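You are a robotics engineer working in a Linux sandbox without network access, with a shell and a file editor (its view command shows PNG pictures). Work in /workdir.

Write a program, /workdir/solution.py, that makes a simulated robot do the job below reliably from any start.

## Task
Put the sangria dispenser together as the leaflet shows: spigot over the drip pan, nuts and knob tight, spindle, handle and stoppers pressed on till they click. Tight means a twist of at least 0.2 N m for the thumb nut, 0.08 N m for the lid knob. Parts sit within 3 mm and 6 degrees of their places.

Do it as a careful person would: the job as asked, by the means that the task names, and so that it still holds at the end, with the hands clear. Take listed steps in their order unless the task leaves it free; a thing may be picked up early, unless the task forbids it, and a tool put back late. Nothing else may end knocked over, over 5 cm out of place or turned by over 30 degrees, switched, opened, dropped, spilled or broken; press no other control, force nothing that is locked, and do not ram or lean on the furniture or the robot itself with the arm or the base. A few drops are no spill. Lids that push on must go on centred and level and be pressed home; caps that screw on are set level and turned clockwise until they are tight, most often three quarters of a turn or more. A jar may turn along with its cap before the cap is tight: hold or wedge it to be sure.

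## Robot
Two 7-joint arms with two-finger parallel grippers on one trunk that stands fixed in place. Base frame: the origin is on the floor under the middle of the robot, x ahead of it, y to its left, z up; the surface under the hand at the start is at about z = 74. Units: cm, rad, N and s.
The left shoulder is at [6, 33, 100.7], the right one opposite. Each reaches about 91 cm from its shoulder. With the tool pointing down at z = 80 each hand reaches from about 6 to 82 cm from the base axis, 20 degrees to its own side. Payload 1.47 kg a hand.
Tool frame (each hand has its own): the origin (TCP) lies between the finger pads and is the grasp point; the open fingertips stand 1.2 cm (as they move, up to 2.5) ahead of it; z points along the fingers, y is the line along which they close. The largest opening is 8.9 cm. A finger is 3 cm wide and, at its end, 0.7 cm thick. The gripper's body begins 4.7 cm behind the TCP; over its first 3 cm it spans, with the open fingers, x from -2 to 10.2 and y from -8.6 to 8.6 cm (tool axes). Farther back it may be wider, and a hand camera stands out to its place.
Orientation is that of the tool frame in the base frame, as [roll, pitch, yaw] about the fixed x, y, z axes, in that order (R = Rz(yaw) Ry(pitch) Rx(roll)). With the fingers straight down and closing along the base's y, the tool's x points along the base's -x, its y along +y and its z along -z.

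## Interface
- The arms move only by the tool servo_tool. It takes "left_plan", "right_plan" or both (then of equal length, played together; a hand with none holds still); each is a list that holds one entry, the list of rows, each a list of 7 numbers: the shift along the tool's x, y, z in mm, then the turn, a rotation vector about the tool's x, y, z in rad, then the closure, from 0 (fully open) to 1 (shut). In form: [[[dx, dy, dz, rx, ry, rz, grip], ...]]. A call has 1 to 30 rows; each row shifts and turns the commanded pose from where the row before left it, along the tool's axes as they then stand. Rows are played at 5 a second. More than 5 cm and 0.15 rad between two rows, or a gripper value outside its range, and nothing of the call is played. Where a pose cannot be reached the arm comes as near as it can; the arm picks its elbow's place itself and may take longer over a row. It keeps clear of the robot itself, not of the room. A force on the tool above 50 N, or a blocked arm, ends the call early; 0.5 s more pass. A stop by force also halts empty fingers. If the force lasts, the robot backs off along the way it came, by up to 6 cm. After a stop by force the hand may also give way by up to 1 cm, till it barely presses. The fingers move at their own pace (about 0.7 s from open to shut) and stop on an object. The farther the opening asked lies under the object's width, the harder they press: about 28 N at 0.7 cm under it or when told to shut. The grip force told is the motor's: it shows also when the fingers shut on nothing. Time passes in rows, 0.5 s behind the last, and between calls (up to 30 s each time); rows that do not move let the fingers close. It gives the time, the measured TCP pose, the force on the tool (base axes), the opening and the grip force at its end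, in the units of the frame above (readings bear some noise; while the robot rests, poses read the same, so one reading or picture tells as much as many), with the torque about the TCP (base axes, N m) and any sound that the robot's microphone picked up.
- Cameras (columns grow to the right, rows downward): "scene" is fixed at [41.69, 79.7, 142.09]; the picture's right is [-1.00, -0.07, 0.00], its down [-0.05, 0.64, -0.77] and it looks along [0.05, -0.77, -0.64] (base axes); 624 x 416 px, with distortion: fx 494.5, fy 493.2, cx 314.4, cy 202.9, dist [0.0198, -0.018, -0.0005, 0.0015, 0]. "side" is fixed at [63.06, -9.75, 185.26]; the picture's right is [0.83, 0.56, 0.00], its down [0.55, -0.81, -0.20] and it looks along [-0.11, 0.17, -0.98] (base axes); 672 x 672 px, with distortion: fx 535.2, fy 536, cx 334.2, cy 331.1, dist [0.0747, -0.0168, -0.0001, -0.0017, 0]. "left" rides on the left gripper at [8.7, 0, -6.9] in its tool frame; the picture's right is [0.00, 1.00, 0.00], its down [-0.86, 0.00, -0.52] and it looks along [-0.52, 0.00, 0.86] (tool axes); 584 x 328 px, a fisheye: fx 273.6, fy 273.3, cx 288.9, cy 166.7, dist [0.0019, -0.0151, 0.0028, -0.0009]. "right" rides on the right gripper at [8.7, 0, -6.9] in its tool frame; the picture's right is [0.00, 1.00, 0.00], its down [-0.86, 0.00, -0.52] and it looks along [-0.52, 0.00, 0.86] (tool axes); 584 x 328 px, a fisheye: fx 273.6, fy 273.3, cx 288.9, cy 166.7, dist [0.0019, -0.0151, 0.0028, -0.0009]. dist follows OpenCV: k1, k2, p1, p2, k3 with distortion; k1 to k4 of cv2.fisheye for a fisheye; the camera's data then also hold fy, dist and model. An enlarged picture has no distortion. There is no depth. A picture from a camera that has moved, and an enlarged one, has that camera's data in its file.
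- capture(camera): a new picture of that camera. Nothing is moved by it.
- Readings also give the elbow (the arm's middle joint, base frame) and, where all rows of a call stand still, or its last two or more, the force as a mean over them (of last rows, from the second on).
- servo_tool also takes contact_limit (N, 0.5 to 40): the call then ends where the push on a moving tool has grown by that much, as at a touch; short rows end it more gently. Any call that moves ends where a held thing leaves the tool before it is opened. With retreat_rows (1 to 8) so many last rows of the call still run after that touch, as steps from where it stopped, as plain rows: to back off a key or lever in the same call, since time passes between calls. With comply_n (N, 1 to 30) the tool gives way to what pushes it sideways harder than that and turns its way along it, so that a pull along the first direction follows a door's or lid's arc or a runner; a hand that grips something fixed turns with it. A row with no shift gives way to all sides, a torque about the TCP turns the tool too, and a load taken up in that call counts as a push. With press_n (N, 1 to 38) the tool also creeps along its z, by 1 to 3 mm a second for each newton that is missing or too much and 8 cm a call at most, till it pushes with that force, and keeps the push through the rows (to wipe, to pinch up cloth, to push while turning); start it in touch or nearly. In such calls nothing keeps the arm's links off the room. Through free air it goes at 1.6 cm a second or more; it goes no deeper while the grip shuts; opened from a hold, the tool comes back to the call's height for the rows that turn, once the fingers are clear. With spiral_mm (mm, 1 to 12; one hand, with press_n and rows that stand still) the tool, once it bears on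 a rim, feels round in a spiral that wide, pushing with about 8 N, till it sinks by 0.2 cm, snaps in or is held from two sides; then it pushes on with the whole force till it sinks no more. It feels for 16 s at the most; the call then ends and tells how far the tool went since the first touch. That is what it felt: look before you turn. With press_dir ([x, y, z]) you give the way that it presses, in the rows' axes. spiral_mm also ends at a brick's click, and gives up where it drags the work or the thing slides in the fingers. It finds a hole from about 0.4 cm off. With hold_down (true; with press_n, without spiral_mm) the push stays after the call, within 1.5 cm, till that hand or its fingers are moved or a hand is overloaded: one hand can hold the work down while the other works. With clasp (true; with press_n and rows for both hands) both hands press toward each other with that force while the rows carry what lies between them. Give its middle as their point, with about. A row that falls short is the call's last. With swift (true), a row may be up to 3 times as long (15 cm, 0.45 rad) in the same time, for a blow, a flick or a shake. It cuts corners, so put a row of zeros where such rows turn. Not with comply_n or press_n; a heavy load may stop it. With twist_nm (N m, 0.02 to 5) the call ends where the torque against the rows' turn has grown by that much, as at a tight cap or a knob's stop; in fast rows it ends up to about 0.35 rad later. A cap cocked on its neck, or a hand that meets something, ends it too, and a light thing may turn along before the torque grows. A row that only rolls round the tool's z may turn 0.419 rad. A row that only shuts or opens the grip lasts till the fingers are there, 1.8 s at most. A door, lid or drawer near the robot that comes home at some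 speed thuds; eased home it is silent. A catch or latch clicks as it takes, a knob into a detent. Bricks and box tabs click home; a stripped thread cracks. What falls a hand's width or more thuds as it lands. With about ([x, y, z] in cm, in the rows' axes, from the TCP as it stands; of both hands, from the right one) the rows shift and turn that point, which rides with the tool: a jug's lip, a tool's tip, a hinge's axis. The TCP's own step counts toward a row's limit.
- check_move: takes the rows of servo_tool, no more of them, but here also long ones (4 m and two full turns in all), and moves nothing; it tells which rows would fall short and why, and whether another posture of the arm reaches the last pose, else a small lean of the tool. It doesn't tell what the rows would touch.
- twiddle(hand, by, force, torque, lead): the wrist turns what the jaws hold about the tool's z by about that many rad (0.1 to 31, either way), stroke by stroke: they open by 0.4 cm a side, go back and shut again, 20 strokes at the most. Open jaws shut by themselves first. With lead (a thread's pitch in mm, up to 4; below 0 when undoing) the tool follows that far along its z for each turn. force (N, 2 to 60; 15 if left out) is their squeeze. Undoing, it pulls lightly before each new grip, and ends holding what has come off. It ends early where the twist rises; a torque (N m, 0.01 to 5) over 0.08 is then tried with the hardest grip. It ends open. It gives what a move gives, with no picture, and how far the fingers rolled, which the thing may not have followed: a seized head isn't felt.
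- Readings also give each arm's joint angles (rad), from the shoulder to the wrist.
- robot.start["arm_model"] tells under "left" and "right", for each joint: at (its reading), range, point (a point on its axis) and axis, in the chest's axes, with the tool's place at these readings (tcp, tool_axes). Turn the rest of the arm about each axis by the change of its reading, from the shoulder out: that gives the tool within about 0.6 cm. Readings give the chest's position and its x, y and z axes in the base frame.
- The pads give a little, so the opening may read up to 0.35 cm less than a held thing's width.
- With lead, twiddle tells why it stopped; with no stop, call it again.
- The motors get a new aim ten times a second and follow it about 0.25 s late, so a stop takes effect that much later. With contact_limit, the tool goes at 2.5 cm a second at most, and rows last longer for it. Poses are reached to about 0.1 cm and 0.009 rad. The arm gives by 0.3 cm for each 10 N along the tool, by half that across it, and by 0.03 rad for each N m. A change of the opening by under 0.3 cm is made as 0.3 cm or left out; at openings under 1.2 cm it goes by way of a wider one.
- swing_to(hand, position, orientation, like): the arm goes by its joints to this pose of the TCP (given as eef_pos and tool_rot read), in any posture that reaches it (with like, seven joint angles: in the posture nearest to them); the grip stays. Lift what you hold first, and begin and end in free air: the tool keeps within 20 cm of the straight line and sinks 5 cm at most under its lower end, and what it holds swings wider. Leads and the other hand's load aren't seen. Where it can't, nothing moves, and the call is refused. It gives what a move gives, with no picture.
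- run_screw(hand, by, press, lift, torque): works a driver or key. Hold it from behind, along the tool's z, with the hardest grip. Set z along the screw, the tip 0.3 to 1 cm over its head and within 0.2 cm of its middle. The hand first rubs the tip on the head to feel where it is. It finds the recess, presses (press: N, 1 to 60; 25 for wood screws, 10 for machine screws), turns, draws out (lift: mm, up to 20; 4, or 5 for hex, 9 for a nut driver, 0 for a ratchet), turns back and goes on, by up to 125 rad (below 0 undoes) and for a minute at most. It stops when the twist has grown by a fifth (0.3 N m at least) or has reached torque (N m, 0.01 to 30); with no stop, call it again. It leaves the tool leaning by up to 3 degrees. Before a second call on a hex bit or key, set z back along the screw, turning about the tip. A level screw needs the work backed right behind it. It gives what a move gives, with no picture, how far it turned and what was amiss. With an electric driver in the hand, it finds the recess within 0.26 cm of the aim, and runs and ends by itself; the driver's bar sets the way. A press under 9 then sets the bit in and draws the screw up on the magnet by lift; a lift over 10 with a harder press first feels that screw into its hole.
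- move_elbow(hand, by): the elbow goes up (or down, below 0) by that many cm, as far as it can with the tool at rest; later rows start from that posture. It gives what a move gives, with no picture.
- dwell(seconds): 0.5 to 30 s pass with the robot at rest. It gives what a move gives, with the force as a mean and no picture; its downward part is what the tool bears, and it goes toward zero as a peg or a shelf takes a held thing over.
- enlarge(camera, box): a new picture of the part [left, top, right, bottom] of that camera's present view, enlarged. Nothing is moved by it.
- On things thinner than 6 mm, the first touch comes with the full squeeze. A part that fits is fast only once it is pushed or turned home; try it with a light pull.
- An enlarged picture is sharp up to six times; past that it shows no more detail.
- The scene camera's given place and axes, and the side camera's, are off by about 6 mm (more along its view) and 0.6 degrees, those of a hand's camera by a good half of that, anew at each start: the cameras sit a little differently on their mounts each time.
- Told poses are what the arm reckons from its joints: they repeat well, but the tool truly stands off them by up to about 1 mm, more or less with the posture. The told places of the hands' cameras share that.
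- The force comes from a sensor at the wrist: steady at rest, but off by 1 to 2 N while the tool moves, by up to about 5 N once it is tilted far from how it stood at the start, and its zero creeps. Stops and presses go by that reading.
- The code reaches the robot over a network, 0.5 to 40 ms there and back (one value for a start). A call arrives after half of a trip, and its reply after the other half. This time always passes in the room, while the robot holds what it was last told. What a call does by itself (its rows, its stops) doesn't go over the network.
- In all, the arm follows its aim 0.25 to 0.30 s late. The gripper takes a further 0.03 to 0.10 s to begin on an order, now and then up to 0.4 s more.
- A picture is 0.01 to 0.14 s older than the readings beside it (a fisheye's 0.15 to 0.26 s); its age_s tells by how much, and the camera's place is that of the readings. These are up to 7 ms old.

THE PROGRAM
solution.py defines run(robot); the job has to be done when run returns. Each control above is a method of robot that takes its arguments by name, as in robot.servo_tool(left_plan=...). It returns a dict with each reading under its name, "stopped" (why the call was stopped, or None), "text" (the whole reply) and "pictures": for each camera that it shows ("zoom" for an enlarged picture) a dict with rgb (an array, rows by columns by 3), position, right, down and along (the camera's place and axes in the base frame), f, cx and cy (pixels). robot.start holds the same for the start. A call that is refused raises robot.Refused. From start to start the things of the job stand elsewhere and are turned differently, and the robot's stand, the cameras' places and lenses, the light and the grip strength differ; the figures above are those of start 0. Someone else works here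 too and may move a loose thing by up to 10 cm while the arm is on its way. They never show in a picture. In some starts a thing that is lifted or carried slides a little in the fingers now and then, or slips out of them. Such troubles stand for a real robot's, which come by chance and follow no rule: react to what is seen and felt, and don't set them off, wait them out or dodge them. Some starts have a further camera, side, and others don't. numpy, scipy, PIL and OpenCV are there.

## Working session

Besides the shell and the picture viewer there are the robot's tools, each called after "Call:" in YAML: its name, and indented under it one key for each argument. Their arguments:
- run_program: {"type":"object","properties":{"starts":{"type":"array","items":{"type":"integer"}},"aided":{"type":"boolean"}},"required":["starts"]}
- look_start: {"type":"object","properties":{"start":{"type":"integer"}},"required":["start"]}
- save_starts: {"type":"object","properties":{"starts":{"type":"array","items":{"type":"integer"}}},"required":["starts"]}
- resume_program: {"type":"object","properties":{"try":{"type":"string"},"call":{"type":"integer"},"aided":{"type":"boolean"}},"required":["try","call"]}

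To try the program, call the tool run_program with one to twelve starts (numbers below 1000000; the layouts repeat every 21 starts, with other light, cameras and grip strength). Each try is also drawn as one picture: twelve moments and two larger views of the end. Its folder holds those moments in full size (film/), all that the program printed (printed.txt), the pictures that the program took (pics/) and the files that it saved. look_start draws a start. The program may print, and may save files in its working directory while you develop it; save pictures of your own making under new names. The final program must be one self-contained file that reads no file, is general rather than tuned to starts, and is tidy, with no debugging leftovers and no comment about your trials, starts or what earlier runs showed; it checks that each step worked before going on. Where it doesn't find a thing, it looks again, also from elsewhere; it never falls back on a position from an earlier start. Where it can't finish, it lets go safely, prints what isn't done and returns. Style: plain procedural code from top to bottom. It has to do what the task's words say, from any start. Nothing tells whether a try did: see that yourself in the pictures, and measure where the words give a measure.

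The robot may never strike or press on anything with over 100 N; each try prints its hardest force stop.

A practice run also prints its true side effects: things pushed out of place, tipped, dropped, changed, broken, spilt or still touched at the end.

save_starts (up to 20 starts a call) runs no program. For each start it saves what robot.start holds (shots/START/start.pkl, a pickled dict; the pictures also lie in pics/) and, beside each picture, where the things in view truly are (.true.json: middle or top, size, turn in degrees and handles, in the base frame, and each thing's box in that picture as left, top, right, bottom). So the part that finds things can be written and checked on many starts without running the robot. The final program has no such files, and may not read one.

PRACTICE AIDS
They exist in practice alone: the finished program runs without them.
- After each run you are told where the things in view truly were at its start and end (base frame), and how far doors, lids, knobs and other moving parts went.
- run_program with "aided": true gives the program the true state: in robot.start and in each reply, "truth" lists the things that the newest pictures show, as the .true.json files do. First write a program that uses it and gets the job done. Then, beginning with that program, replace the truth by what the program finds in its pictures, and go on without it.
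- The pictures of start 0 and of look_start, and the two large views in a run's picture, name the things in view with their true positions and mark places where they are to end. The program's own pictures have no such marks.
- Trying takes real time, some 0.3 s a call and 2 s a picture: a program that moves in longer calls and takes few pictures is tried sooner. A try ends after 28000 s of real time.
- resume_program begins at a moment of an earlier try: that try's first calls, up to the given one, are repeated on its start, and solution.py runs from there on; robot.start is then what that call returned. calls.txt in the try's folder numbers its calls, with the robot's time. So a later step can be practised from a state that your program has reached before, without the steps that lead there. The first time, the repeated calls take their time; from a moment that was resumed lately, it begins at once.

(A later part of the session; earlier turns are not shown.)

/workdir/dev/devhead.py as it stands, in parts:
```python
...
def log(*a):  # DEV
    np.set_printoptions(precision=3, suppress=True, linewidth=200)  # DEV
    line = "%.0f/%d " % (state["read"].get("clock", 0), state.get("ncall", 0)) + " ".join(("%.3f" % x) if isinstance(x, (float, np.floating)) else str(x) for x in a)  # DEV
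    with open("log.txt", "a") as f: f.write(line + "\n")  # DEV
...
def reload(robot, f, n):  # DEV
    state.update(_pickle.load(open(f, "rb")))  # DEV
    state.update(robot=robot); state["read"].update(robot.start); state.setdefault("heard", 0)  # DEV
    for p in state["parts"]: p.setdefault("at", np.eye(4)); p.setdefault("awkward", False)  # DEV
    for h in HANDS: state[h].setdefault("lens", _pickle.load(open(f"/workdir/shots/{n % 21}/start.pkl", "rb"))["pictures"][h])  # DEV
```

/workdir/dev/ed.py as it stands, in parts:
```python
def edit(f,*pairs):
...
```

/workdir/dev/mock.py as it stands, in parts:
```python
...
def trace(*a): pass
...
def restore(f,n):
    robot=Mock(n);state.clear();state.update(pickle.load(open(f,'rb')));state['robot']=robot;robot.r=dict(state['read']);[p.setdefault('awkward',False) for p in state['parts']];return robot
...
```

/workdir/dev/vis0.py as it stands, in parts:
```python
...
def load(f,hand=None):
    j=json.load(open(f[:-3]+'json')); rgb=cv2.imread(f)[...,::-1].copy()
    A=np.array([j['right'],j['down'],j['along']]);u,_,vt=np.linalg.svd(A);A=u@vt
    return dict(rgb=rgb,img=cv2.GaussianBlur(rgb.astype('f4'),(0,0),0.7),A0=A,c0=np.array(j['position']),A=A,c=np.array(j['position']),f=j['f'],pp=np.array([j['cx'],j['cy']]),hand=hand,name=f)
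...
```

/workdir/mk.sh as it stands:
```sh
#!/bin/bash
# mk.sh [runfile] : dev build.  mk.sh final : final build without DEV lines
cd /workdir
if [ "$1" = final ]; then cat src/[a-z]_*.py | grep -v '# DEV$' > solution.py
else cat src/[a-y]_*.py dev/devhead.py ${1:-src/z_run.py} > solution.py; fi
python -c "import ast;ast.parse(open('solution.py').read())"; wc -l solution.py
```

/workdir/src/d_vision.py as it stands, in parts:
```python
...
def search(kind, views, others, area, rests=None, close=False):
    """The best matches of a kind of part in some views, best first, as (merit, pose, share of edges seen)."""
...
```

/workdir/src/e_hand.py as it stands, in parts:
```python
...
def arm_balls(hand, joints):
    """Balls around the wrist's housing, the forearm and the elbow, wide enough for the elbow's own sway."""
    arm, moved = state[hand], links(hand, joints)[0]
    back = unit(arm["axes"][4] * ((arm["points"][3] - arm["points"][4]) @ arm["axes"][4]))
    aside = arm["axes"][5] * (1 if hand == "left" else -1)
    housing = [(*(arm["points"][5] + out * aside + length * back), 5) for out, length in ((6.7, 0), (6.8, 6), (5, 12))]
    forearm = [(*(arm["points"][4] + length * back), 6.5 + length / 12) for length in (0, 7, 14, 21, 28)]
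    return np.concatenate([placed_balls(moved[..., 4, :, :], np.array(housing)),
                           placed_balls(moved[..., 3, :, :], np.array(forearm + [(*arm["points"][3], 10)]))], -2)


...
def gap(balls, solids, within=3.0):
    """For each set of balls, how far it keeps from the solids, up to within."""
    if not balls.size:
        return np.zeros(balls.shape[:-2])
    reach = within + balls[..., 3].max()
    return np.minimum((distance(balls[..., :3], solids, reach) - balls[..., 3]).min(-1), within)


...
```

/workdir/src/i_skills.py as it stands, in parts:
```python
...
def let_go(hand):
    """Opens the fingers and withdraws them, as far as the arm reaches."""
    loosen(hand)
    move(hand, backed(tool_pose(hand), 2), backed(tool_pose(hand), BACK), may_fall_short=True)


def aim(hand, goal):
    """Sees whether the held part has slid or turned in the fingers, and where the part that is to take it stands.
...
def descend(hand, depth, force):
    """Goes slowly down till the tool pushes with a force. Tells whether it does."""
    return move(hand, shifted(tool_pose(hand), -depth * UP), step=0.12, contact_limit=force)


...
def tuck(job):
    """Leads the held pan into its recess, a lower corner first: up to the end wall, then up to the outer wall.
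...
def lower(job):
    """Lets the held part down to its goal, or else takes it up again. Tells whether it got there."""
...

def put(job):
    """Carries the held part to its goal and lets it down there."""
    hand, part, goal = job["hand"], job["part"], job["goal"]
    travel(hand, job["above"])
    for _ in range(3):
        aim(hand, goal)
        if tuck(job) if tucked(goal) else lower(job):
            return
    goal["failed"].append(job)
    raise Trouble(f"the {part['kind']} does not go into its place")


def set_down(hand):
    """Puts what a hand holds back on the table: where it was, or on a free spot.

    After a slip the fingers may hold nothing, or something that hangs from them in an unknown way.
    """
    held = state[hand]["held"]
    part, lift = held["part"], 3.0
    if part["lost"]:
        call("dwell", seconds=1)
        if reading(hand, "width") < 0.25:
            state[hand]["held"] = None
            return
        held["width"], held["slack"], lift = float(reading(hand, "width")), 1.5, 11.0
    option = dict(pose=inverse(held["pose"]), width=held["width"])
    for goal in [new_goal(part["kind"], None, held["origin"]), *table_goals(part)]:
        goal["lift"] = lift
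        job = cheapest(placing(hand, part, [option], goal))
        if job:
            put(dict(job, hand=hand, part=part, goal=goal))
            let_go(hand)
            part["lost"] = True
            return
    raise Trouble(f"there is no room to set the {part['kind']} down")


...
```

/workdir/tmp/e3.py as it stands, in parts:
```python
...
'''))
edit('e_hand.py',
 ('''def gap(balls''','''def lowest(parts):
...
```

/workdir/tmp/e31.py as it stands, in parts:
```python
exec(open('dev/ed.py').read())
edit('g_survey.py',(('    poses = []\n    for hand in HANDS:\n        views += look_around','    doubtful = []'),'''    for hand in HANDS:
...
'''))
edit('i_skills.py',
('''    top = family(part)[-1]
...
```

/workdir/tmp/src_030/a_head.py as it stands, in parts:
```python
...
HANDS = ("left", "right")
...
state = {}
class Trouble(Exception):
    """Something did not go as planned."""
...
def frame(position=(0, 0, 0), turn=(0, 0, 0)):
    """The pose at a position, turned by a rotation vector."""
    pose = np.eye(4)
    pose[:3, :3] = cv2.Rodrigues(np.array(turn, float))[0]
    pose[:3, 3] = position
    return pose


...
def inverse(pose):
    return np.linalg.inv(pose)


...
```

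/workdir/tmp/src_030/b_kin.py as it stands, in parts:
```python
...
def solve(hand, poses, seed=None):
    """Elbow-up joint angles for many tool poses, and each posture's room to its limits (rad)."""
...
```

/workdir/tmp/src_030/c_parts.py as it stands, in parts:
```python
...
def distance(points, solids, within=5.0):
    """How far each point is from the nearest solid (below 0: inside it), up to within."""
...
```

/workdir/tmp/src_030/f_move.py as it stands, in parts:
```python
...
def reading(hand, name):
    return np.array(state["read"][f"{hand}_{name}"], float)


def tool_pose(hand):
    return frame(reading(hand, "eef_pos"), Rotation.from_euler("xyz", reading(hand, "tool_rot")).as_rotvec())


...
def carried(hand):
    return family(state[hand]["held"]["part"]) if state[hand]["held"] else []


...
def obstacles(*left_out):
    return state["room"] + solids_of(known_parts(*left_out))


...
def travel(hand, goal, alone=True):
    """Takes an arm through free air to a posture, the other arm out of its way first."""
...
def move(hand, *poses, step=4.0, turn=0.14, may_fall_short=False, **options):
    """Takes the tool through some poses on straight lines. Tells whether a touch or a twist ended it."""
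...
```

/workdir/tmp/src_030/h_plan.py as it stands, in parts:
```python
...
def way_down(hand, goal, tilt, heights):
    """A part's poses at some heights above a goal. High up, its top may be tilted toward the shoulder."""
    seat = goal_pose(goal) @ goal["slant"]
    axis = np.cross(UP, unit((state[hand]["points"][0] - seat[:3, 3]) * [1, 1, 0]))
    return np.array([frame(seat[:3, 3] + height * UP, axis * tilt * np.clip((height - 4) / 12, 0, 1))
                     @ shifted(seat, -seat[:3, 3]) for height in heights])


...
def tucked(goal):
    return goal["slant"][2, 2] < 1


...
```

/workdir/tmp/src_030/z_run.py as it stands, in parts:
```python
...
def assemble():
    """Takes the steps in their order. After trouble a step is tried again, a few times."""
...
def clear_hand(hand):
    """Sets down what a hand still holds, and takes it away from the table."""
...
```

```bash
cd /workdir && export OMP_NUM_THREADS=1 OPENBLAS_NUM_THREADS=1 && cat > tmp/f3.py <<'E'
exec(open('dev/mock.py').read())
import re
def posture(run,call,h,seed=None):
    l=[l for l in open(run+'/trace.txt') if l.startswith(f'{call} ')][0]
    e=eval(re.search(r' e(\[.*?\])',l).group(1));t=eval(re.search(r' t(\[.*?\])',l).group(1))
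    T=frame(e,Rotation.from_euler('xyz',t).as_rotvec());return solve(h,T,seed)[0][0],l
for run in sorted(glob.glob('runs/02[35]_start*')+glob.glob('runs/02[69]_start*')+glob.glob('runs/030_start*')):
    for l in open(run+'/trace.txt'):
        if 'leant' in l:
            c=int(l.split()[0]);h='left' if 'the left' in l.split('|')[1][:12] else 'right'
            fs=[(int(pickle.load(open(f,'rb')).get('ncall',0)),f) for f in glob.glob(run+'/[st][0-9]*.pkl')]
            f=max(x for x in fs if x[0]<=c+2)[1];restore(f,int(run.split('start')[1]))
            for cc in (c-1,c):
                try:q,_=posture(run,cc,h)
                except Exception as e:continue
                B=arm_balls(h,q);g=distance(B[:,:3],obstacles()[1:],20.)-B[:,3]
                print(run[5:],cc,h,np.round(g,1),l.split('|')[1][:60] if cc==c else '')
E
python tmp/f3.py; cat tmp/p2_old_*.txt
```

```text
023_start31 736 right [-2.1  0.5  5.4  2.1  2.7  6.3 11.2 11.2 10. ] 
023_start31 737 right [-2.2  0.   4.9  2.2  2.4  6.  10.8 11.2 10. ]  the right forearm leant on something, up to 4 N stopped in 
023_start31 737 right [-2.2  0.   4.9  2.2  2.4  6.  10.8 11.2 10. ] 
023_start31 738 right [-2.3  0.   5.   2.1  2.4  6.  10.9 11.2 10. ]  the right forearm leant on something, up to 5 N

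023_start31 738 right [-2.3  0.   5.   2.1  2.4  6.  10.9 11.2 10. ] 
023_start31 739 right [ 3.7  7.2 11.3  5.5  7.8 11.6 11.8 11.2 10. ]  the right forearm leant on something, up to 5 N

025_start45 1558 left [-1.7  0.1  4.6  2.3  2.2  5.4 10.  11.2 10. ] 
025_start45 1559 left [-1.7 -0.4  4.1  2.3  1.9  5.1  9.6 11.2 10. ]  the left forearm leant on something, up to 5 N stopped in r
030_start85 1067 left [ 1.   0.1  2.9  4.7  3.   4.4  7.7 11.2 10. ] 
030_start85 1068 left [ 0.6 -0.8  2.   4.4  2.5  3.7  7.1 11.2 10. ]  the left forearm leant on something, up to 6 N

030_start87 747 left [-0.7  1.3  5.   1.4  1.4  4.3  8.3 11.2 10. ] 
030_start87 748 left [-0.9  0.3  4.1  1.4  0.7  3.5  7.5 11.2 10. ]  the left forearm leant on something, up to 32 N hardest pre
030_start87 748 left [-0.9  0.3  4.1  1.4  0.7  3.5  7.5 11.2 10. ] 
030_start87 749 left [-1.   0.3  4.1  1.3  0.7  3.5  7.5 11.2 10. ]  the left forearm leant on something, up to 46 N hardest pre
030_start87 755 left [-0.6  0.4  4.2  2.1  1.4  4.3  8.8 11.2 10. ] 
030_start87 756 left [-0.8 -0.2  3.7  2.1  1.   3.9  8.3 11.2 10. ]  the left forearm leant on something, up to 7 N hardest pres
0 <handl 31 4s> (nut 7s) (lid 2s) 31
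```

```bash
cd /workdir && export OMP_NUM_THREADS=1 OPENBLAS_NUM_THREADS=1 && python - <<'E'
exec(open('dev/ed.py').read())
edit('e_hand.py',('length * back), 5) for out','length * back), 5.5) for out'))
edit('i_skills.py',(("def put(job):","def set_down("),'''def arm_clear(job):
    """Whether the arm will keep clear of things at the goal, with the part as it now sits in the fingers."""
    hand, goal = job["hand"], job["goal"]
    tools = way_down(hand, goal, 0, [goal["short"]]) @ job["turn"] @ inverse(state[hand]["held"]["pose"])
    room = gap(arm_balls(hand, solve(hand, tools, reading(hand, "joint angles"))[0]), obstacles(*carried(hand))).min()
    log("room", room)  # DEV
    return room > -0.7


def put(job):
    """Carries the held part to its goal and lets it down there."""
    hand, part, goal = job["hand"], job["part"], job["goal"]
    travel(hand, job["above"])
    for _ in range(3):
        aim(hand, goal)
        if not arm_clear(job):
            break
        if tuck(job) if tucked(goal) else lower(job):
            return
    goal["failed"].append(job)
    raise Trouble(f"the {part['kind']} does not go into its place")


'''))
E
sed -n 30,75p src/b_kin.py; sleep 200; cat tmp/p2_old_*.txt
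```

```text
    return moved, moved[..., 6, :, :] @ arm["tool"]


def solve(hand, poses, seed=None):
    """Elbow-up joint angles for many tool poses, and each posture's room to its limits (rad)."""
    arm = state[hand]
    poses = np.reshape(poses, (-1, 4, 4))
    joints = np.tile([0.0, 0.2, 0.0, 1.7, 0.0, 1.2, 0.0] if seed is None else np.zeros(7), (len(poses), 1))
    if seed is None:
        aim = poses[:, :3, 3] - 20 * poses[:, :3, 2] - arm["points"][0]
        joints[:, 0] = np.arctan2(aim[:, 1], aim[:, 0]) * np.sign(arm["axes"][0, 2])
        moved, tool = links(hand, joints)
        roll = np.swapaxes(tool[:, :3, :3], 1, 2) @ poses[:, :3, :3]
        joints[:, 6] = np.arctan2(roll[:, 1, 0] - roll[:, 0, 1], roll[:, 0, 0] + roll[:, 1, 1]) * roll_sign(hand)
    else:
        joints += seed
    free = np.array([1, 1, 0, 1, 1, 1, 1])
    busy = np.arange(len(poses))
    for _ in range(25):
        moved, tool = links(hand, joints[busy])
        miss = np.hstack([(poses[busy, :3, 3] - tool[:, :3, 3]) / 30,
                          rotvec(poses[busy] @ np.swapaxes(tool * [1, 1, 1, 0], 1, 2))])
        off = np.abs(miss).max(1) > 1e-3
        busy, moved, tool, miss = busy[off], moved[off], tool[off], miss[off]
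        if not len(busy):
            break
        axes = np.einsum("njab,jb->nja", moved[..., :3, :3], arm["axes"])
        points = np.einsum("njab,jb->nja", moved[..., :3, :3], arm["points"]) + moved[..., :3, 3]
        slope = np.concatenate([np.cross(axes, tool[:, None, :3, 3] - points) / 30, axes], 2) * free[:, None]
        step = (slope @ np.linalg.solve(np.swapaxes(slope, 1, 2) @ slope + 1e-3 * np.eye(6), miss[..., None]))[..., 0]
        joints[busy] += step / np.maximum(1, np.abs(step).max(1, keepdims=True) / 0.5)
        joints[:, 3] = np.maximum(joints[:, 3], STRETCHED)
    if seed is None:
        joints[:, 6] = wrap(joints[:, 6])
    room = np.minimum(joints - arm["range"][:, 0], arm["range"][:, 1] - joints).min(1)
    room = np.minimum(room, np.minimum(joints[:, 3] - STRETCHED, joints[:, 5]))
    room[busy] = -1
    return joints, room


def roll_sign(hand):
    return np.sign(state[hand]["axes"][6] @ state[hand]["tool"][:3, 2])
0 <handl 31 4s> (nut 7s) (lid 2s) 31
2 <pan 19 1s> <spind 20 1s> <base 10 0s> (grate 2s) (baske 6s) (lid 1s) 33
4 <blue  28 5s> ice :r2.1 (lid 2s) 30
6 (nut 3s) (ice t 11s) (baske 7s) (lid 1s) 45
8 (lid 1s) 22
10 (nut 6s) (nut 4s) (pan 1s) spin:r2.7 (knob 6s) 43
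12 (lid 1s) 26
1 <nut 29 5s> <spind 24 1s> <base 7 0s> (baske 9s) (lid 1s) 36
3 (nut 4s) (spind 1s) Ps0.1 (handl 2s) (lid 2s) 36
5 <handl 37 5s> <spind 42 1s> grat:r2.0 pan:r2.0 (lid 1s) 29
7 <nut 20 5s> <nut 38 5s> <base 3 0s> (lid 1s) (knob 4s) 34
9 <blue  44 5s> ice :r2.0 (lid 1s) 25
11 <spind 48 4s> (grate 1s) (lid 1s) 25
13 <pan 35 0s> <base 11 0s> (nut 6s) (nut 2s) (grate 1s) (baske 8s) (lid 1s) (knob 5s) 45
```

```bash
cd /workdir && export OMP_NUM_THREADS=1 OPENBLAS_NUM_THREADS=1 && sed -n '1,/^def run/p' src/z_run.py | head -n -1 > dev/x2.py && cat >> dev/x2.py <<'E'
def run(robot):
    state.update(robot=robot, read=dict(robot.start), heard=0, steps=[])
    reload(robot, "/workdir/runs/030_start86/t255.pkl", 86)
    state["steps"][:] = state["steps"][:6]
    assemble()
    for hand in HANDS: clear_hand(hand)
    print(open("log.txt").read())
E
./mk.sh dev/x2.py; sleep 60; cat tmp/p2_old_*.txt | tail -12; (python tmp/p2.py 0 2 4 6 8 10 12 14 16 18 > tmp/p2_new_a.txt 2>&1 & python tmp/p2.py 1 3 5 7 9 11 13 15 17 19 > tmp/p2_new_b.txt 2>&1 &)
```

```text
2266 solution.py
12 (lid 1s) 26
14 <base 3 0s> <spind 48 4s> (lid 1s) 25
16 <leg 30 6s> <spind 31 1s> <base 5 0s> (nut 7s) (ice t 8s) bask:r2.0 (lid 1s) 44
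1 <nut 29 5s> <spind 24 1s> <base 7 0s> (baske 9s) (lid 1s) 36
3 (nut 4s) (spind 1s) Ps0.1 (handl 2s) (lid 2s) 36
5 <handl 37 5s> <spind 42 1s> grat:r2.0 pan:r2.0 (lid 1s) 29
7 <nut 20 5s> <nut 38 5s> <base 3 0s> (lid 1s) (knob 4s) 34
9 <blue  44 5s> ice :r2.0 (lid 1s) 25
11 <spind 48 4s> (grate 1s) (lid 1s) 25
13 <pan 35 0s> <base 11 0s> (nut 6s) (nut 2s) (grate 1s) (baske 8s) (lid 1s) (knob 5s) 45
15 <nut 46 5s> <base 11 0s> pan:r2.1 (lid 2s) 33
17 <spind 30 5s> (nut 5s) (grate 1s) (handl 1s) (lid 2s) (knob 4s) 41
```

Call:
resume_program:
  try: "030_start86"
  call: 255

```text
start 86: the program crashed; ended at 396 s after 7 calls; force stops 0; side effects: none; picture: runs/032_start86/film.png
truly, at the start (base frame, cm): dispenser base middle [62.8, -4.2, 81.1], turned -90.0 degrees; wooden leg middle [55.3, 34.3, 78.7], turned -43.0 degrees; wooden leg middle [72.4, 32.4, 78.7], turned 68.0 degrees; wooden leg middle [42.5, 27.5, 78.7], turned 90.0 degrees; wooden leg middle [55.6, 28.3, 78.7], turned 99.0 degrees; wooden shelf middle [53.5, 15.6, 74.7], turned -89.0 degrees; drip pan middle [45.7, -16.6, 74.8], turned 88.0 degrees; drip grate middle [80.2, 0.7, 74.8], turned 77.0 degrees; dispenser jar middle [75.6, 20.2, 82.0], turned -71.0 degrees; ice tube middle [55.4, -18.7, 80.1], turned 160.0 degrees; fruit basket middle [54.4, -34.7, 80.1], turned 67.0 degrees; wooden lid middle [89.8, -27.4, 75.5], turned 12.0 degrees; thumb nut middle [45.0, -25.4, 74.7], turned -104.0 degrees; thumb nut middle [65.2, -22.4, 74.7], turned -144.0 degrees; thumb nut middle [75.8, -19.6, 74.7], turned -162.0 degrees; thumb nut middle [44.0, -35.0, 74.7], turned 112.0 degrees
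truly, at the end (base frame, cm): dispenser base middle [53.8, -4.4, 81.1], turned -90.0 degrees; wooden leg middle [51.0, -11.0, 80.5], turned -89.0 degrees; wooden leg middle [51.0, 2.2, 80.5], turned -46.0 degrees; wooden leg middle [64.2, -11.0, 80.5], turned 33.0 degrees; wooden leg middle [64.2, 2.1, 80.5], turned 130.0 degrees; wooden shelf middle [57.5, -5.1, 89.0], turned -180.0 degrees; drip pan middle [61.0, -28.9, 74.8], turned 0.0 degrees; drip grate middle [80.2, 0.7, 74.8], turned 77.0 degrees; dispenser jar middle [75.6, 20.2, 82.0], turned -71.0 degrees; ice tube middle [55.4, -18.7, 80.1], turned 160.0 degrees; fruit basket middle [54.4, -34.7, 80.1], turned 67.0 degrees; wooden lid middle [89.8, -27.4, 75.5], turned 12.0 degrees; thumb nut middle [45.0, -25.4, 74.7], turned -104.0 degrees; thumb nut middle [65.2, -22.4, 74.7], turned -144.0 degrees; thumb nut middle [75.8, -19.6, 74.7], turned -162.0 degrees; thumb nut middle [44.0, -35.0, 74.7], turned 112.0 degrees
Traceback (most recent call last):
  File "solution.py", line 2264, in run
    assemble()
    ~~~~~~~~^^
  File "solution.py", line 2233, in assemble
    review_jar()
    ~~~~~~~~~~^^
  File "solution.py", line 2200, in review_jar
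    jar, goal = named("jar")[0], next(goal for goal in state["steps"] if goal["kind"] == "jar")
                                 ~~~~^^^^^^^^^^^^^^^^^^^^^^^^^^^^^^^^^^^^^^^^^^^^^^^^^^^^^^^^^^
StopIteration
```

```bash
cd /workdir && sed -i 's/    state\["steps"\]\[:\] = state\["steps"\]\[:6\]/    globals()["next_step"] = lambda: next((g for g in state["steps"][:6] if not g["done"]), None)/' dev/x2.py && ./mk.sh dev/x2.py; cat tmp/p2_new_*.txt
```

```text
2266 solution.py
0 <handl 31 10s> (nut 13s) (lid 2s) 63
2 <pan 19 1s> <spind 20 1s> <base 10 0s> (grate 3s) (baske 8s) (lid 1s) 40
4 <blue  28 7s> ice :r2.1 (lid 2s) 37
6 (nut 4s) (ice t 14s) (baske 10s) (lid 2s) 57
8 (lid 2s) 31
10 (nut 8s) (nut 5s) (pan 1s) spin:r2.7 (knob 9s) 58
12 (lid 1s) 33
14 <base 3 0s> <spind 48 5s> (lid 1s) 31
16 <leg 30 8s> <spind 31 1s> <base 5 0s> (nut 8s) (ice t 8s) bask:r2.0 (lid 1s) 49
18 <blue  26 5s> <nut 32 5s> <base 7 0s> <grate 23 4s> (handl 3s) (red s 3s) (lid 1s) 44
1 <nut 29 11s> <spind 24 3s> <base 7 0s> (baske 13s) (lid 1s) 71
3 (nut 5s) (spind 2s) Ps0.1 (handl 4s) (lid 3s) 46
5 <handl 37 6s> <spind 42 1s> grat:r2.0 pan:r2.0 (lid 2s) 36
7 <nut 20 6s> <nut 38 6s> <base 3 0s> (lid 1s) (knob 5s) 43
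9 <blue  44 6s> ice :r2.0 (lid 2s) 35
11 <spind 48 6s> (grate 1s) (lid 2s) 33
13 <pan 35 0s> <base 11 0s> (nut 8s) (nut 3s) (grate 1s) (baske 10s) (lid 1s) (knob 5s) 56
15 <nut 46 5s> <base 11 0s> pan:r2.1 (lid 2s) 40
17 <spind 30 6s> (nut 5s) (grate 1s) (handl 1s) (lid 2s) (knob 6s) 46
19 <base 3 0s> (grate 2s) (ice t 9s) (spind 2s) (handl 3s) (lid 2s) (knob 7s) 52
```

Call:
resume_program:
  try: "030_start86"
  call: 255

```text
start 86: the program ran to its end; ended at 481 s after 63 calls; force stops 0; side effects: none; picture: runs/033_start86/film.png
truly, at the start (base frame, cm): dispenser base middle [62.8, -4.2, 81.1], turned -90.0 degrees; wooden leg middle [55.3, 34.3, 78.7], turned -43.0 degrees; wooden leg middle [72.4, 32.4, 78.7], turned 68.0 degrees; wooden leg middle [42.5, 27.5, 78.7], turned 90.0 degrees; wooden leg middle [55.6, 28.3, 78.7], turned 99.0 degrees; wooden shelf middle [53.5, 15.6, 74.7], turned -89.0 degrees; drip pan middle [45.7, -16.6, 74.8], turned 88.0 degrees; drip grate middle [80.2, 0.7, 74.8], turned 77.0 degrees; dispenser jar middle [75.6, 20.2, 82.0], turned -71.0 degrees; ice tube middle [55.4, -18.7, 80.1], turned 160.0 degrees; fruit basket middle [54.4, -34.7, 80.1], turned 67.0 degrees; wooden lid middle [89.8, -27.4, 75.5], turned 12.0 degrees; thumb nut middle [45.0, -25.4, 74.7], turned -104.0 degrees; thumb nut middle [65.2, -22.4, 74.7], turned -144.0 degrees; thumb nut middle [75.8, -19.6, 74.7], turned -162.0 degrees; thumb nut middle [44.0, -35.0, 74.7], turned 112.0 degrees
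truly, at the end (base frame, cm): dispenser base middle [53.8, -4.4, 81.1], turned -90.0 degrees; wooden leg middle [51.0, -11.0, 80.5], turned -89.0 degrees; wooden leg middle [51.0, 2.2, 80.6], turned -46.0 degrees; wooden leg middle [64.2, -11.0, 80.6], turned 33.0 degrees; wooden leg middle [64.2, 2.1, 80.6], turned 130.0 degrees; wooden shelf middle [57.6, -4.4, 86.0], turned -91.0 degrees; drip pan middle [61.0, -28.9, 74.8], turned 0.0 degrees; drip grate middle [80.2, 0.7, 74.8], turned 77.0 degrees; dispenser jar middle [75.6, 20.2, 82.0], turned -71.0 degrees; ice tube middle [55.4, -18.7, 80.1], turned 160.0 degrees; fruit basket middle [54.4, -34.7, 80.1], turned 67.0 degrees; wooden lid middle [89.8, -27.4, 75.5], turned 12.0 degrees; thumb nut middle [45.0, -25.4, 74.7], turned -104.0 degrees; thumb nut middle [65.2, -22.4, 74.7], turned -144.0 degrees; thumb nut middle [75.8, -19.6, 74.7], turned -162.0 degrees; thumb nut middle [44.0, -35.0, 74.7], turned 112.0 degrees
393/261 refit shelf 0.760 True [-0.02  -0.108  0.   ] [-0. -0.  0.]
393/261 refit shelf 0.930 True [0.017 0.015 0.002] [-0.    -0.003  0.008]
393/261 slid [-0.072 -0.083  0.126] sight [ 0.504 -0.571 -0.648]
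393/261 room 3.000
402/264 sink shelf [0.08  0.035 0.116] [ 0.  -0.7 -0.1]
412/275 search shelf 0 [([53.7, 15.5, 74.0], np.float64(1.0), 0.77, 0.88), ([53.7, 15.5, 74.0], np.float64(1.0), 0.39, 0.43), ([53.7, 15.5, 74.0], np.float64(1.0), 0.37, 0.42)]
428/286 match shelf [53.599 15.462 74.   ] [-0.  0.  1.] 0.770 0.840 1113
428/286 confirm shelf True [53.599 15.462 74.   ] [-0.  0.  1.]
428/286 JOB shelf -> base left cost 0.487 tilt 0.000 lean 0.000 [53.599 15.462 74.   ] [57.611 -4.501 85.3  ]
435/291 refit shelf 0.850 True [ 0.112  0.063 -0.   ] [-0.  0. -0.]
443/295 take shelf left False 3.08 3.050 [ 0.009 -0.025 -0.076]
449/301 refit shelf 0.820 True [ 0.026 -0.168 -0.081] [0. 0. 0.]
449/301 refit shelf 0.920 True [ 0.007 -0.013 -0.006] [0.001 0.003 0.005]
449/301 slid [ 0.068 -0.092 -0.012] sight [-0.597 -0.488 -0.637]
449/302 refit base 0.690 True [ 0.169 -0.13   0.   ] [ 0.    0.   -0.03]
449/302 room 3.000
456/307 sink shelf [0.004 0.016 2.969] [ 0.1 -0.2 -0.9]
467/309 sink shelf [-0.014  0.375  1.331] [ 0.2 -1.1  0.3]
475/311 sink shelf [-0.11   0.275 -0.038] [-0.3 -0.2  1. ]
478/317 refit base 0.730 True [-0.056  0.222  0.   ] [0.    0.    0.026]
478/317 refit shelf 0.950 True [-0.114 -0.099 -0.141] [-0.     0.    -0.013]
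478/317 perched? 3.000 0.602 [-0.128 -0.327  2.801] [ 0.012  0.005 -0.013]
478/317 perched? 1.500 0.955 [-0.113 -0.098 -0.126] [-0.004 -0.001 -0.013]
478/317 check shelf 0.950 -0.141 0.013
```

```bash
cd /workdir && head -12 runs/033_start86/trace.txt | cut -c1-200; head -8 runs/033_start86/log.txt | cut -c1-200; head -5 runs/032_start86/log.txt | cut -c1-200;  head -8 runs/032_start86/trace.txt | cut -c1-200
```

```text
256 388.2 dwell 
257 390.9 swing r 0  e[38.84, 5.53, 113.06] t[3.086, 0.005, 1.565] w[0.9, 0.1, -1.4] t[0.0, 0.21, 0.02] w3.04 | 
258 392.2 swing r 0  e[46.45, 15.46, 88.32] t[3.085, -0.004, 1.59] w[-0.3, -0.1, -1.5] t[0.03, 0.09, 0.04] w3.08 | 
259 393.3 dwell 
260 393.3 enlar r 0 {'box': [157, 28, 457, 328]} e[46.49, 15.41, 88.34] t[3.088, -0.004, 1.59] w[0.1, -0.5, -1.7] t[0.06, 0.13, 0.02] w3.08 | 
261 393.3 enlar r 0 {'box': [284, 28, 584, 328]} e[46.49, 15.41, 88.34] t[3.088, -0.004, 1.59] w[0.1, -0.5, -1.7] t[0.06, 0.13, 0.02] w3.08 | 
262 394.3 servo r 1  e[46.49, 15.43, 88.27] t[3.082, -0.007, 1.581] w[-0.1, -0.4, -1.2] t[0.04, 0.11, 0.03] w3.08 | 
263 399.5 servo r 23 {'contact_limit': 5.0} e[46.57, 15.46, 77.81] t[3.089, -0.003, 1.581] w[0.1, -0.6, -1.4] t[0.08, 0.15, 0.03] w3.08 | 
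264 401.6 servo r 9 {'contact_limit': 5.0} e[46.61, 15.5, 77.34] t[3.087, -0.004, 1.581] w[0.0, -0.7, -0.1] t[0.23, 0.0, 0.03] w3.08 | stopped in row 8 (right hand): the force on the tool changed by a
265 402.6 servo r 1  e[46.61, 15.49, 77.34] t[3.087, -0.004, 1.581] w[-0.1, -0.7, 0.4] t[0.09, -0.02, 0.03] w4.6 | 
266 403.8 servo r 3  e[46.17, 15.43, 85.34] t[3.087, -0.005, 1.581] w[0.1, -0.8, -0.1] t[0.09, 0.01, 0.03] w4.6 | 
267 405.2 swing r 0  e[53.66, 5.95, 110.8] t[3.14, -0.447, 1.571] w[0.1, -0.5, 0.4] t[0.01, 0.02, 0.01] w4.6 | 
393/261 refit shelf 0.760 True [-0.02  -0.108  0.   ] [-0. -0.  0.]
393/261 refit shelf 0.930 True [0.017 0.015 0.002] [-0.    -0.003  0.008]
393/261 slid [-0.072 -0.083  0.126] sight [ 0.504 -0.571 -0.648]
393/261 room 3.000
402/264 sink shelf [0.08  0.035 0.116] [ 0.  -0.7 -0.1]
412/275 search shelf 0 [([53.7, 15.5, 74.0], np.float64(1.0), 0.77, 0.88), ([53.7, 15.5, 74.0], np.float64(1.0), 0.39, 0.43), ([53.7, 15.5, 74.0], np.float64(1.0), 0.37, 0.42)]
428/286 match shelf [53.599 15.462 74.   ] [-0.  0.  1.] 0.770 0.840 1113
428/286 confirm shelf True [53.599 15.462 74.   ] [-0.  0.  1.]
396/262 refit base 0.730 True [-0.063 -0.036  0.   ] [-0.     0.     0.001]
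396/262 refit shelf 0.310 True [ 0.086  0.066 -0.053] [ 0.    -0.     0.002]
396/262 perched? 3.000 0.853 [-0.021 -0.692  3.045] [ 0.006 -0.005  0.003]
396/262 perched? 1.500 0.850 [-0.019 -0.691  3.043] [ 0.006 -0.005  0.003]
396/262 check shelf 0.850 3.045 0.006
256 387.9 dwell 
257 389.4 swing r 0  e[48.7, -0.8, 120.74] t[-3.138, -0.45, -0.394] w[0.2, -0.5, 0.2] t[0.06, 0.02, 0.03] w0.0 | 
258 390.4 dwell 
259 390.4 enlar r 0 {'box': [196, 19, 382, 205]} e[48.7, -0.79, 120.7] t[3.142, -0.45, -0.393] w[0.1, -0.6, 0.0] t[0.07, -0.01, 0.04] w0.0 | 
260 394.6 swing r 0  e[47.96, -27.74, 111.89] t[3.141, -0.949, 1.178] w[0.2, -0.7, 0.2] t[-0.05, 0.04, 0.01] w0.0 | 
261 395.6 dwell 
262 395.6 enlar r 0 {'box': [196, 19, 382, 205]} e[47.96, -27.73, 111.89] t[-3.14, -0.949, 1.178] w[0.2, -0.6, 0.3] t[-0.07, 0.04, 0.02] w0.0 | 
```

```bash
cd /workdir && python - <<'E'
s=open('dev/x2.py').read()
s=s.replace('''    assemble()
    for hand in HANDS: clear_hand''','''    h="right";state[h]["held"]=None;state[h]["grip"]=1.0
    move(h,frame((57.53,1.85,93.94),Rotation.from_euler("xyz",[3.087, -0.002, 0.012]).as_rotvec()))
    descend(h,3,3);print(tool_pose(h)[:3,3],reading(h,"width"));let_go(h)
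    assemble()
    for hand in HANDS: clear_hand''')
open('dev/x2.py','w').write(s)
E
./mk.sh dev/x2.py
```

```text
2269 solution.py
```

Call:
resume_program:
  try: "030_start86"
  call: 253

```text
start 86: the program ran to its end; ended at 439 s after 42 calls; force stops 0; side effects: none; picture: runs/034_start86/film.png
truly, at the start (base frame, cm): dispenser base middle [62.8, -4.2, 81.1], turned -90.0 degrees; wooden leg middle [55.3, 34.3, 78.7], turned -43.0 degrees; wooden leg middle [72.4, 32.4, 78.7], turned 68.0 degrees; wooden leg middle [42.5, 27.5, 78.7], turned 90.0 degrees; wooden leg middle [55.6, 28.3, 78.7], turned 99.0 degrees; wooden shelf middle [53.5, 15.6, 74.7], turned -89.0 degrees; drip pan middle [45.7, -16.6, 74.8], turned 88.0 degrees; drip grate middle [80.2, 0.7, 74.8], turned 77.0 degrees; dispenser jar middle [75.6, 20.2, 82.0], turned -71.0 degrees; ice tube middle [55.4, -18.7, 80.1], turned 160.0 degrees; fruit basket middle [54.4, -34.7, 80.1], turned 67.0 degrees; wooden lid middle [89.8, -27.4, 75.5], turned 12.0 degrees; thumb nut middle [45.0, -25.4, 74.7], turned -104.0 degrees; thumb nut middle [65.2, -22.4, 74.7], turned -144.0 degrees; thumb nut middle [75.8, -19.6, 74.7], turned -162.0 degrees; thumb nut middle [44.0, -35.0, 74.7], turned 112.0 degrees
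truly, at the end (base frame, cm): dispenser base middle [53.8, -4.4, 81.1], turned -90.0 degrees; wooden leg middle [51.0, -11.0, 80.5], turned -89.0 degrees; wooden leg middle [51.0, 2.2, 80.6], turned -46.0 degrees; wooden leg middle [64.2, -11.0, 80.6], turned 33.0 degrees; wooden leg middle [64.2, 2.1, 80.5], turned 130.0 degrees; wooden shelf middle [57.6, -4.5, 86.0], turned 179.0 degrees; drip pan middle [61.0, -28.9, 74.8], turned 0.0 degrees; drip grate middle [80.2, 0.7, 74.8], turned 77.0 degrees; dispenser jar middle [75.6, 20.2, 82.0], turned -71.0 degrees; ice tube middle [55.4, -18.7, 80.1], turned 160.0 degrees; fruit basket middle [54.4, -34.7, 80.1], turned 67.0 degrees; wooden lid middle [89.8, -27.4, 75.5], turned 12.0 degrees; thumb nut middle [45.0, -25.4, 74.7], turned -104.0 degrees; thumb nut middle [65.2, -22.4, 74.7], turned -144.0 degrees; thumb nut middle [75.8, -19.6, 74.7], turned -162.0 degrees; thumb nut middle [44.0, -35.0, 74.7], turned 112.0 degrees
[57.56  1.93 93.23] 0.0
397/265 refit base 0.640 True [-0.075 -0.035 -0.   ] [-0.    -0.     0.002]
397/265 refit shelf 0.360 True [ 0.208 -0.089 -0.002] [-0.     0.     0.012]
397/265 perched? 3.000 0.641 [ 0.148 -1.397  3.105] [0.008 0.011 0.007]
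397/265 perched? 1.500 0.502 [ 0.143 -0.725  2.06 ] [-0.04  -0.001  0.011]
397/265 check shelf 0.640 3.105 0.011
397/265 JOB shelf -> base right cost 0.463 tilt 0.000 lean 0.014 [57.684 -5.927 88.405] [57.536 -4.53  85.3  ]
403/270 refit shelf 0.840 True [ 0.017  0.076 -0.   ] [-0.     0.     0.007]
412/276 take shelf right False 3.08 3.050 [-0.021 -0.028  0.036]
416/281 refit shelf 0.770 True [-0.032 -0.042 -0.065] [-0.  0.  0.]
416/281 refit shelf 0.910 True [-0.008 -0.011 -0.064] [ 0.006  0.014 -0.001]
416/281 slid [-0.055 -0.074 -0.216] sight [-0.601  0.502 -0.622]
416/282 refit base 0.690 True [ 0.04  -0.047  0.   ] [ 0.     0.    -0.002]
416/282 room 3.000
425/288 sink shelf [ 0.037 -0.045  1.346] [ 0.  -0.6 -1.6]
433/290 sink shelf [-0.023 -0.008  0.046] [-0.1 -0.6  0.6]
436/296 refit base 0.780 True [0.076 0.033 0.   ] [ 0.     0.    -0.002]
436/296 refit shelf 0.930 True [-0.051  0.024 -0.038] [ 0.     0.    -0.006]
436/296 perched? 3.000 0.469 [-0.154  0.203  2.639] [-0.006 -0.022 -0.006]
436/296 perched? 1.500 0.942 [-0.05   0.024 -0.026] [ 0.005 -0.003 -0.006]
436/296 check shelf 0.930 -0.038 0.006
```

```bash
cd /workdir && cat src/a_head.py; sed -n 1,30p src/b_kin.py; sed -n '/finding parts on the table/,$p' src/d_vision.py
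```

```text
"""Assembles the sangria dispenser in the order of its leaflet.

Lengths are in cm and poses are 4 x 4 matrices in the base frame. The parts are found by fitting
their edges to the hand cameras' pictures, and every move is planned against a model of the table.
"""
import cv2
import numpy as np
from scipy import ndimage
from scipy.sparse.csgraph import dijkstra
from scipy.spatial.distance import cdist
from scipy.spatial.transform import Rotation

HANDS = ("left", "right")
TABLE = 74.0
UP = np.array([0.0, 0.0, 1.0])
OPEN = 8.87
STRETCHED = 0.5  # the elbow joint, where the arm is all but straight

state = {}


class Trouble(Exception):
    """Something did not go as planned."""


# ---------------------------------------------------------------- poses

def unit(v):
    return v / np.maximum(np.linalg.norm(v, axis=-1, keepdims=True), 1e-9)


def frame(position=(0, 0, 0), turn=(0, 0, 0)):
    """The pose at a position, turned by a rotation vector."""
    pose = np.eye(4)
    pose[:3, :3] = cv2.Rodrigues(np.array(turn, float))[0]
    pose[:3, 3] = position
    return pose


def spin(angle):
    return frame(turn=(0, 0, angle))


def shifted(pose, by):
    pose = np.array(pose)
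    pose[..., :3, 3] += by
    return pose


def backed(tools, by):
    return tools @ frame((0, 0, -by))


def inverse(pose):
    return np.linalg.inv(pose)


def apply(pose, points):
    return np.asarray(points, float) @ np.swapaxes(pose[..., :3, :3], -1, -2) + (
        pose[..., None, :3, 3] if np.ndim(points) > 1 else pose[..., :3, 3])


def rotvec(pose):
    return Rotation.from_matrix(pose[..., :3, :3]).as_rotvec()


def wrap(angle):
    return (angle + np.pi) % (2 * np.pi) - np.pi


def yaw_of(pose):
    return np.arctan2(pose[1, 0] - pose[0, 1], pose[0, 0] + pose[1, 1])


def incline(pose):
    """The angle between a pose's z axis and the vertical."""
    return np.arccos(np.clip(pose[2, 2], -1, 1))


def level(pose):
    """The same pose, set exactly upright."""
    return shifted(spin(yaw_of(pose)), pose[:3, 3])


def pointing(heading, lean):
    """A tool that points down, its camera toward the heading, the fingers leaning that way."""
    return spin(heading) @ frame(turn=(0, -lean, 0)) @ np.diag([1.0, -1.0, -1.0, 1.0])


# ---------------------------------------------------------------- the arms

def read_arms(start):
    """Keeps each arm's joints as twists in the base frame, and its camera's lens."""
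    chest = frame(start["chest position"])
    chest[:3, :3] = np.array(start["chest axes"]).T
    for hand in HANDS:
        model = start["arm_model"][hand]
        axes = unit(np.array(model["axis"]) @ chest[:3, :3].T)
        points = apply(chest, model["point"])
        twists = np.zeros((7, 4, 4))
        twists[:, :3, :3] = np.cross(np.eye(3), axes[:, None])
        twists[:, :3, 3] = np.cross(points, axes)
        tool = frame(model["tcp"])
        tool[:3, :3] = Rotation.from_matrix(np.array(model["tool_axes"]).T).as_matrix()
        state[hand] = dict(at=np.array(model["at"]), range=np.array(model["range"]), axes=axes, points=points,
                           twists=twists, tool=chest @ tool, grip=0.0, held=None, mount=np.zeros(6),
                           lens=start["pictures"][hand])


def links(hand, joints):
    """How each link has moved from the model's posture, and the tool's pose."""
    arm = state[hand]
    turn = (np.asarray(joints) - arm["at"])[..., None, None]
    moved = np.eye(4) + np.sin(turn) * arm["twists"] + (1 - np.cos(turn)) * (arm["twists"] @ arm["twists"])
    for i in range(1, 7):
        moved[..., i, :, :] = moved[..., i - 1, :, :] @ moved[..., i, :, :]
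    return moved, moved[..., 6, :, :] @ arm["tool"]
# ---------------------------------------------------------------- finding parts on the table

def silhouette(view, solids):
    """Which pixels of a view some solids cover."""
    mask = np.zeros(view["rgb"].shape[:2], np.uint8)
    for pose, shape in solids:
        points = apply(pose, np.vstack(rims(shape)))
        points = np.linspace(points, np.roll(points, 1, 0), 8).reshape(-1, 3)
        points = points[apply(inverse(camera(view)), points)[:, 2] > 2]
        if len(points) > 2:
            corners = np.clip(project(view, points), -30000, 30000).astype(np.int32)
            cv2.fillConvexPoly(mask, cv2.convexHull(corners), 1)
    return mask


def ramp(value, low, high):
    return np.clip((value - low) / (high - low), 0, 1)


def colour_map(view, colour):
    """How well each pixel has a colour, judged against the table's own in that view."""
    top = silhouette(view, solids_of(state["table"], ["marks"])) > silhouette(view, view["blinds"])
    pixels, darker = (view["rgb"][top][::7], 50) if top.sum() > 1000 else (view["rgb"].reshape(-1, 3)[::7], 85)
    white = np.median(pixels[pixels.sum(1) >= np.percentile(pixels.sum(1), darker)], axis=0)
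    red, green, blue = np.moveaxis(np.log((view["rgb"] + 6) / (white + 6)), -1, 0)
    warm, yellow, light = red - green, green - blue, (red + green + blue) / 3
    plain = ramp(np.hypot(warm, yellow), 0.4, 0.2)
    return np.float32({
        "wood": lambda: ramp(warm, 0.2, 0.35) * ramp(yellow - 0.3 * warm, -0.05, 0.1) * ramp(yellow - warm, 0.5, 0.25),
        "brass": lambda: np.maximum(ramp(yellow - np.maximum(warm, 0), 0.1, 0.35), 0.8 * ramp(light, 0.1, 0.3)),
        "red": lambda: ramp(warm, 0.3, 0.5) * ramp(yellow - 0.3 * warm, 0.05, -0.1),
        "blue": lambda: ramp(blue - red, 0.4, 0.7),
        "black": lambda: plain * ramp(light, -0.55, -0.9),
        "grey": lambda: plain * ramp(light, -0.25, -0.45),
        "steel": lambda: plain,
        "pale": lambda: 2 * ramp(np.hypot(warm, yellow), 0.2, 0.1) * ramp(light, -0.6, -0.35) - 0.6,
    }[colour]())


def plan_view(views, height, grid, colour):
    """The views' mean edge directions and colour on a level plane, where no known part hides it."""
    coarse = grid.shape[1::-1]
    if grid[1, 0, 0] - grid[0, 0, 0] > 0.2:
        grid = cv2.resize(grid, None, fx=2, fy=2)
    total = np.zeros((*grid.shape[:2], 3), np.float32)
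    count = np.zeros(grid.shape[:2], np.float32)
    for view in views:
        pixels = project(view, np.dstack([grid, np.full(grid.shape[:2], TABLE + height)]))
        free = in_picture(view, pixels) * (1 - sample(view["known"], pixels))
        shade = sample(view["log"], pixels)
        dx, dy = cv2.Sobel(shade, -1, 0, 1) / 8, cv2.Sobel(shade, -1, 1, 0) / 8
        xx, yy, xy = (cv2.transform(product, np.ones((1, 3))) for product in (dx * dx, dy * dy, dx * dy))
        energy = xx + yy + 0.03 ** 2
        tint = sample(view["tint"], pixels) if colour else 0 * xx
        total += np.dstack([(xx - yy) / energy, 2 * xy / energy, tint]) * free[..., None]
        count += free
    return cv2.resize(total / (count[..., None] + 0.2), coarse, interpolation=cv2.INTER_AREA)


def candidates(kind, rest, views, area, count):
    """The likeliest places of a part that rests in a given way, best first, within an area (x0, x1, y0, y1)."""
    shape = KINDS[kind]
    points, ways = edges(kind, apply(inverse(rest), [0, 0.01, 1000]), 0.1)
    points, ways = apply(rest, points), ways @ rest[:3, :3].T
    solids = solids_of([new_part(kind, rest)], ["solids"])
    keep = in_sight(points, np.array([0, 0, 1000]), solids) & (np.abs(ways[:, 2]) < 0.95)
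    keep &= (points[:, 2] > 0.5) | (points[:, 2].max() < 0.5)
    points, ways = points[keep], ways[keep]
    size = np.hypot(points[:, 0], points[:, 1]).max()
    pitch = 0.15 if size < 8 else 0.3 if size < 40 else 0.6
    half = int(size / pitch) + 6
    grid = np.dstack(np.meshgrid(np.arange(area[0] - size, area[1] + size, pitch),
                                 np.arange(area[2] - size, area[3] + size, pitch), indexing="ij"))
    for view in views:
        view["tint"] = shape["colour"] and colour_map(view, shape["colour"])
    layer = np.rint(points[:, 2] / 1.5)
    layers = [k for k in np.unique(layer) if np.mean(layer == k) > 0.025]
    maps = {k: plan_view(views, np.median(points[layer == k, 2]), grid, shape["colour"]) for k in layers}
    main = max(layers, key=lambda k: np.sum(layer == k))
    cells = np.dstack(np.meshgrid(*[np.arange(-half, half + 1) * pitch] * 2, indexing="ij"))
    cells = np.dstack([cells, np.full(cells.shape[:2], np.median(points[layer == main, 2]) - 0.15)])
    inside = np.float32(distance(cells, solids or solids_of([new_part(kind, rest)], ["marks"])) < 0)
    span = 2 * np.pi / (shape["fold"] or 1) if shape["fold"] or abs(rest[2, 2]) < 0.9 else 1e-3
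    yaws = np.arange(0, shape.get("sway", span / 2), min(0.2, 3.5 * pitch / size))
    yaws = np.r_[yaws, -yaws[1:]]
    scores = []
    for yaw in yaws:
        cell = np.rint(apply(spin(yaw), points)[:, :2] / pitch).astype(int) + half
        twice = 2 * (np.arctan2(ways[:, 1], ways[:, 0]) + yaw)
        score = 0
        for k in layers:
            for channel, value in enumerate((-np.cos(twice), -np.sin(twice))):
                kernel = np.zeros_like(inside)
                np.add.at(kernel, tuple(cell[layer == k].T), value[layer == k] / len(points))
                score = score + cv2.filter2D(maps[k][..., channel], -1, kernel, borderType=cv2.BORDER_CONSTANT)
        if shape["colour"]:
            kernel = cv2.warpAffine(inside, cv2.getRotationMatrix2D((half, half), np.degrees(yaw), 1), inside.shape)
            score = np.maximum(score, 0) * cv2.filter2D(maps[main][..., 2], -1, kernel / kernel.sum())
        scores.append(score)
    scores = np.array(scores) * ((grid >= area[0::2]) & (grid <= area[1::2])).all(2)
    found = []
    while len(found) < count and scores.max() > 0.05:
        k, i, j = np.unravel_index(scores.argmax(), scores.shape)
        found.append((scores[k, i, j], frame((*grid[i, j], TABLE), (0, 0, yaws[k])) @ rest))
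        near, alike = int(1.2 / pitch), np.abs(wrap((yaws - yaws[k]) * 2 * np.pi / span)) < 0.7
        scores[alike, max(i - near, 0):i + near, max(j - near, 0):j + near] = 0
    return found


def paint_known(views, parts, tops):
    """Marks in each view what the fingers and the known parts cover, and the table's edge.

    Where the tops of flat parts are to be searched, only their edges are marked.
    """
    flat = [part for part in parts if tops and part["kind"] in FLAT]
    solids = solids_of(without(parts, flat), ["solids"]) + [solid for solid in solids_of(flat) if solid[1][4] < 1]
    solids += [(part["pose"], disc(0, 2, 5.5)) for part in parts if part["kind"] == "jar"]
    for view in views:
        edge = cv2.morphologyEx(silhouette(view, solids_of(state["table"], ["marks"])), cv2.MORPH_GRADIENT, np.ones((7, 7)))
        for pixel in project(view, shown_edges(flat, view, [])[0]) if flat else []:
            cv2.circle(edge, np.rint(pixel).astype(int).tolist(), 2, 1, -1)
        view["known"] = np.float32(cv2.dilate(silhouette(view, solids + view["blinds"]) | edge, np.ones((5, 5))))


def can_rest(part, others):
    """Whether a part would rest on the table or on other parts, and not stand inside one."""
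    core = np.vstack([apply(pose, (np.vstack(rims(shape))[::4] + [shape[0], shape[1], (shape[2] + shape[3]) / 2]) / 2)
                      for pose, shape in solids_of([part])])
    filled = [(pose, shape if shape[7] > extent(part)[1] else [*shape[:7], 0, 0]) for pose, shape in solids_of(others)]
    skin = part_points([part])
    low = skin[skin[:, 2] < skin[:, 2].min() + 0.3]
    return distance(core, filled).min() >= 0 and (low[:, 2].min() < TABLE + 0.5 or distance(low - 0.3 * UP, filled).min() < 0.3)


def loose_spread(part, reach):
    """How a part that lies on the table may be off: in x and y, and in its yaw unless it is round."""
    is_round = KINDS[part["kind"]]["fold"] == 0 and abs(part["pose"][2, 2]) > 0.9
    return np.array([reach, reach, 0, 0, 0, 0 if is_round else 0.8 * reach / extent(part)[1]])


def search(kind, views, others, area, rests=None, close=False):
    """The best matches of a kind of part in some views, best first, as (merit, pose, share of edges seen)."""
    rests = rests or rests_of(kind)[:1]
    paint_known(views, others, len(rests) > 1)
    likely = [candidates(kind, rest, views, area, 10 if abs(rest[2, 2]) < 0.3 else 5) for rest in rests]
    likely = sorted(((score, new_part(kind, pose)) for some in likely for score, pose in some), key=lambda one: -one[0])
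    found = []
    for score, part in likely:
        if len(rests) > 1 and not can_rest(part, others):
            continue
        if found and score < 0.5 * top:
            break
        top, quality = max(score, top if found else 0), 0.0
        for reach in (0.4, 0.7) if close else (0.4,):
            pose, better = fit([part], views, others, loose_spread(part, reach))
            if better > quality:
                part["pose"], quality = pose, better
        if kind == "table" or can_rest(part, others):
            found.append((np.sqrt(score * quality), part["pose"], quality))
    return sorted(found, key=lambda match: -match[0])
```

```bash
cd /workdir && ./mk.sh && rm -rf tmp/src_035 && cp -r src tmp/src_035
```

```text
2276 solution.py
```

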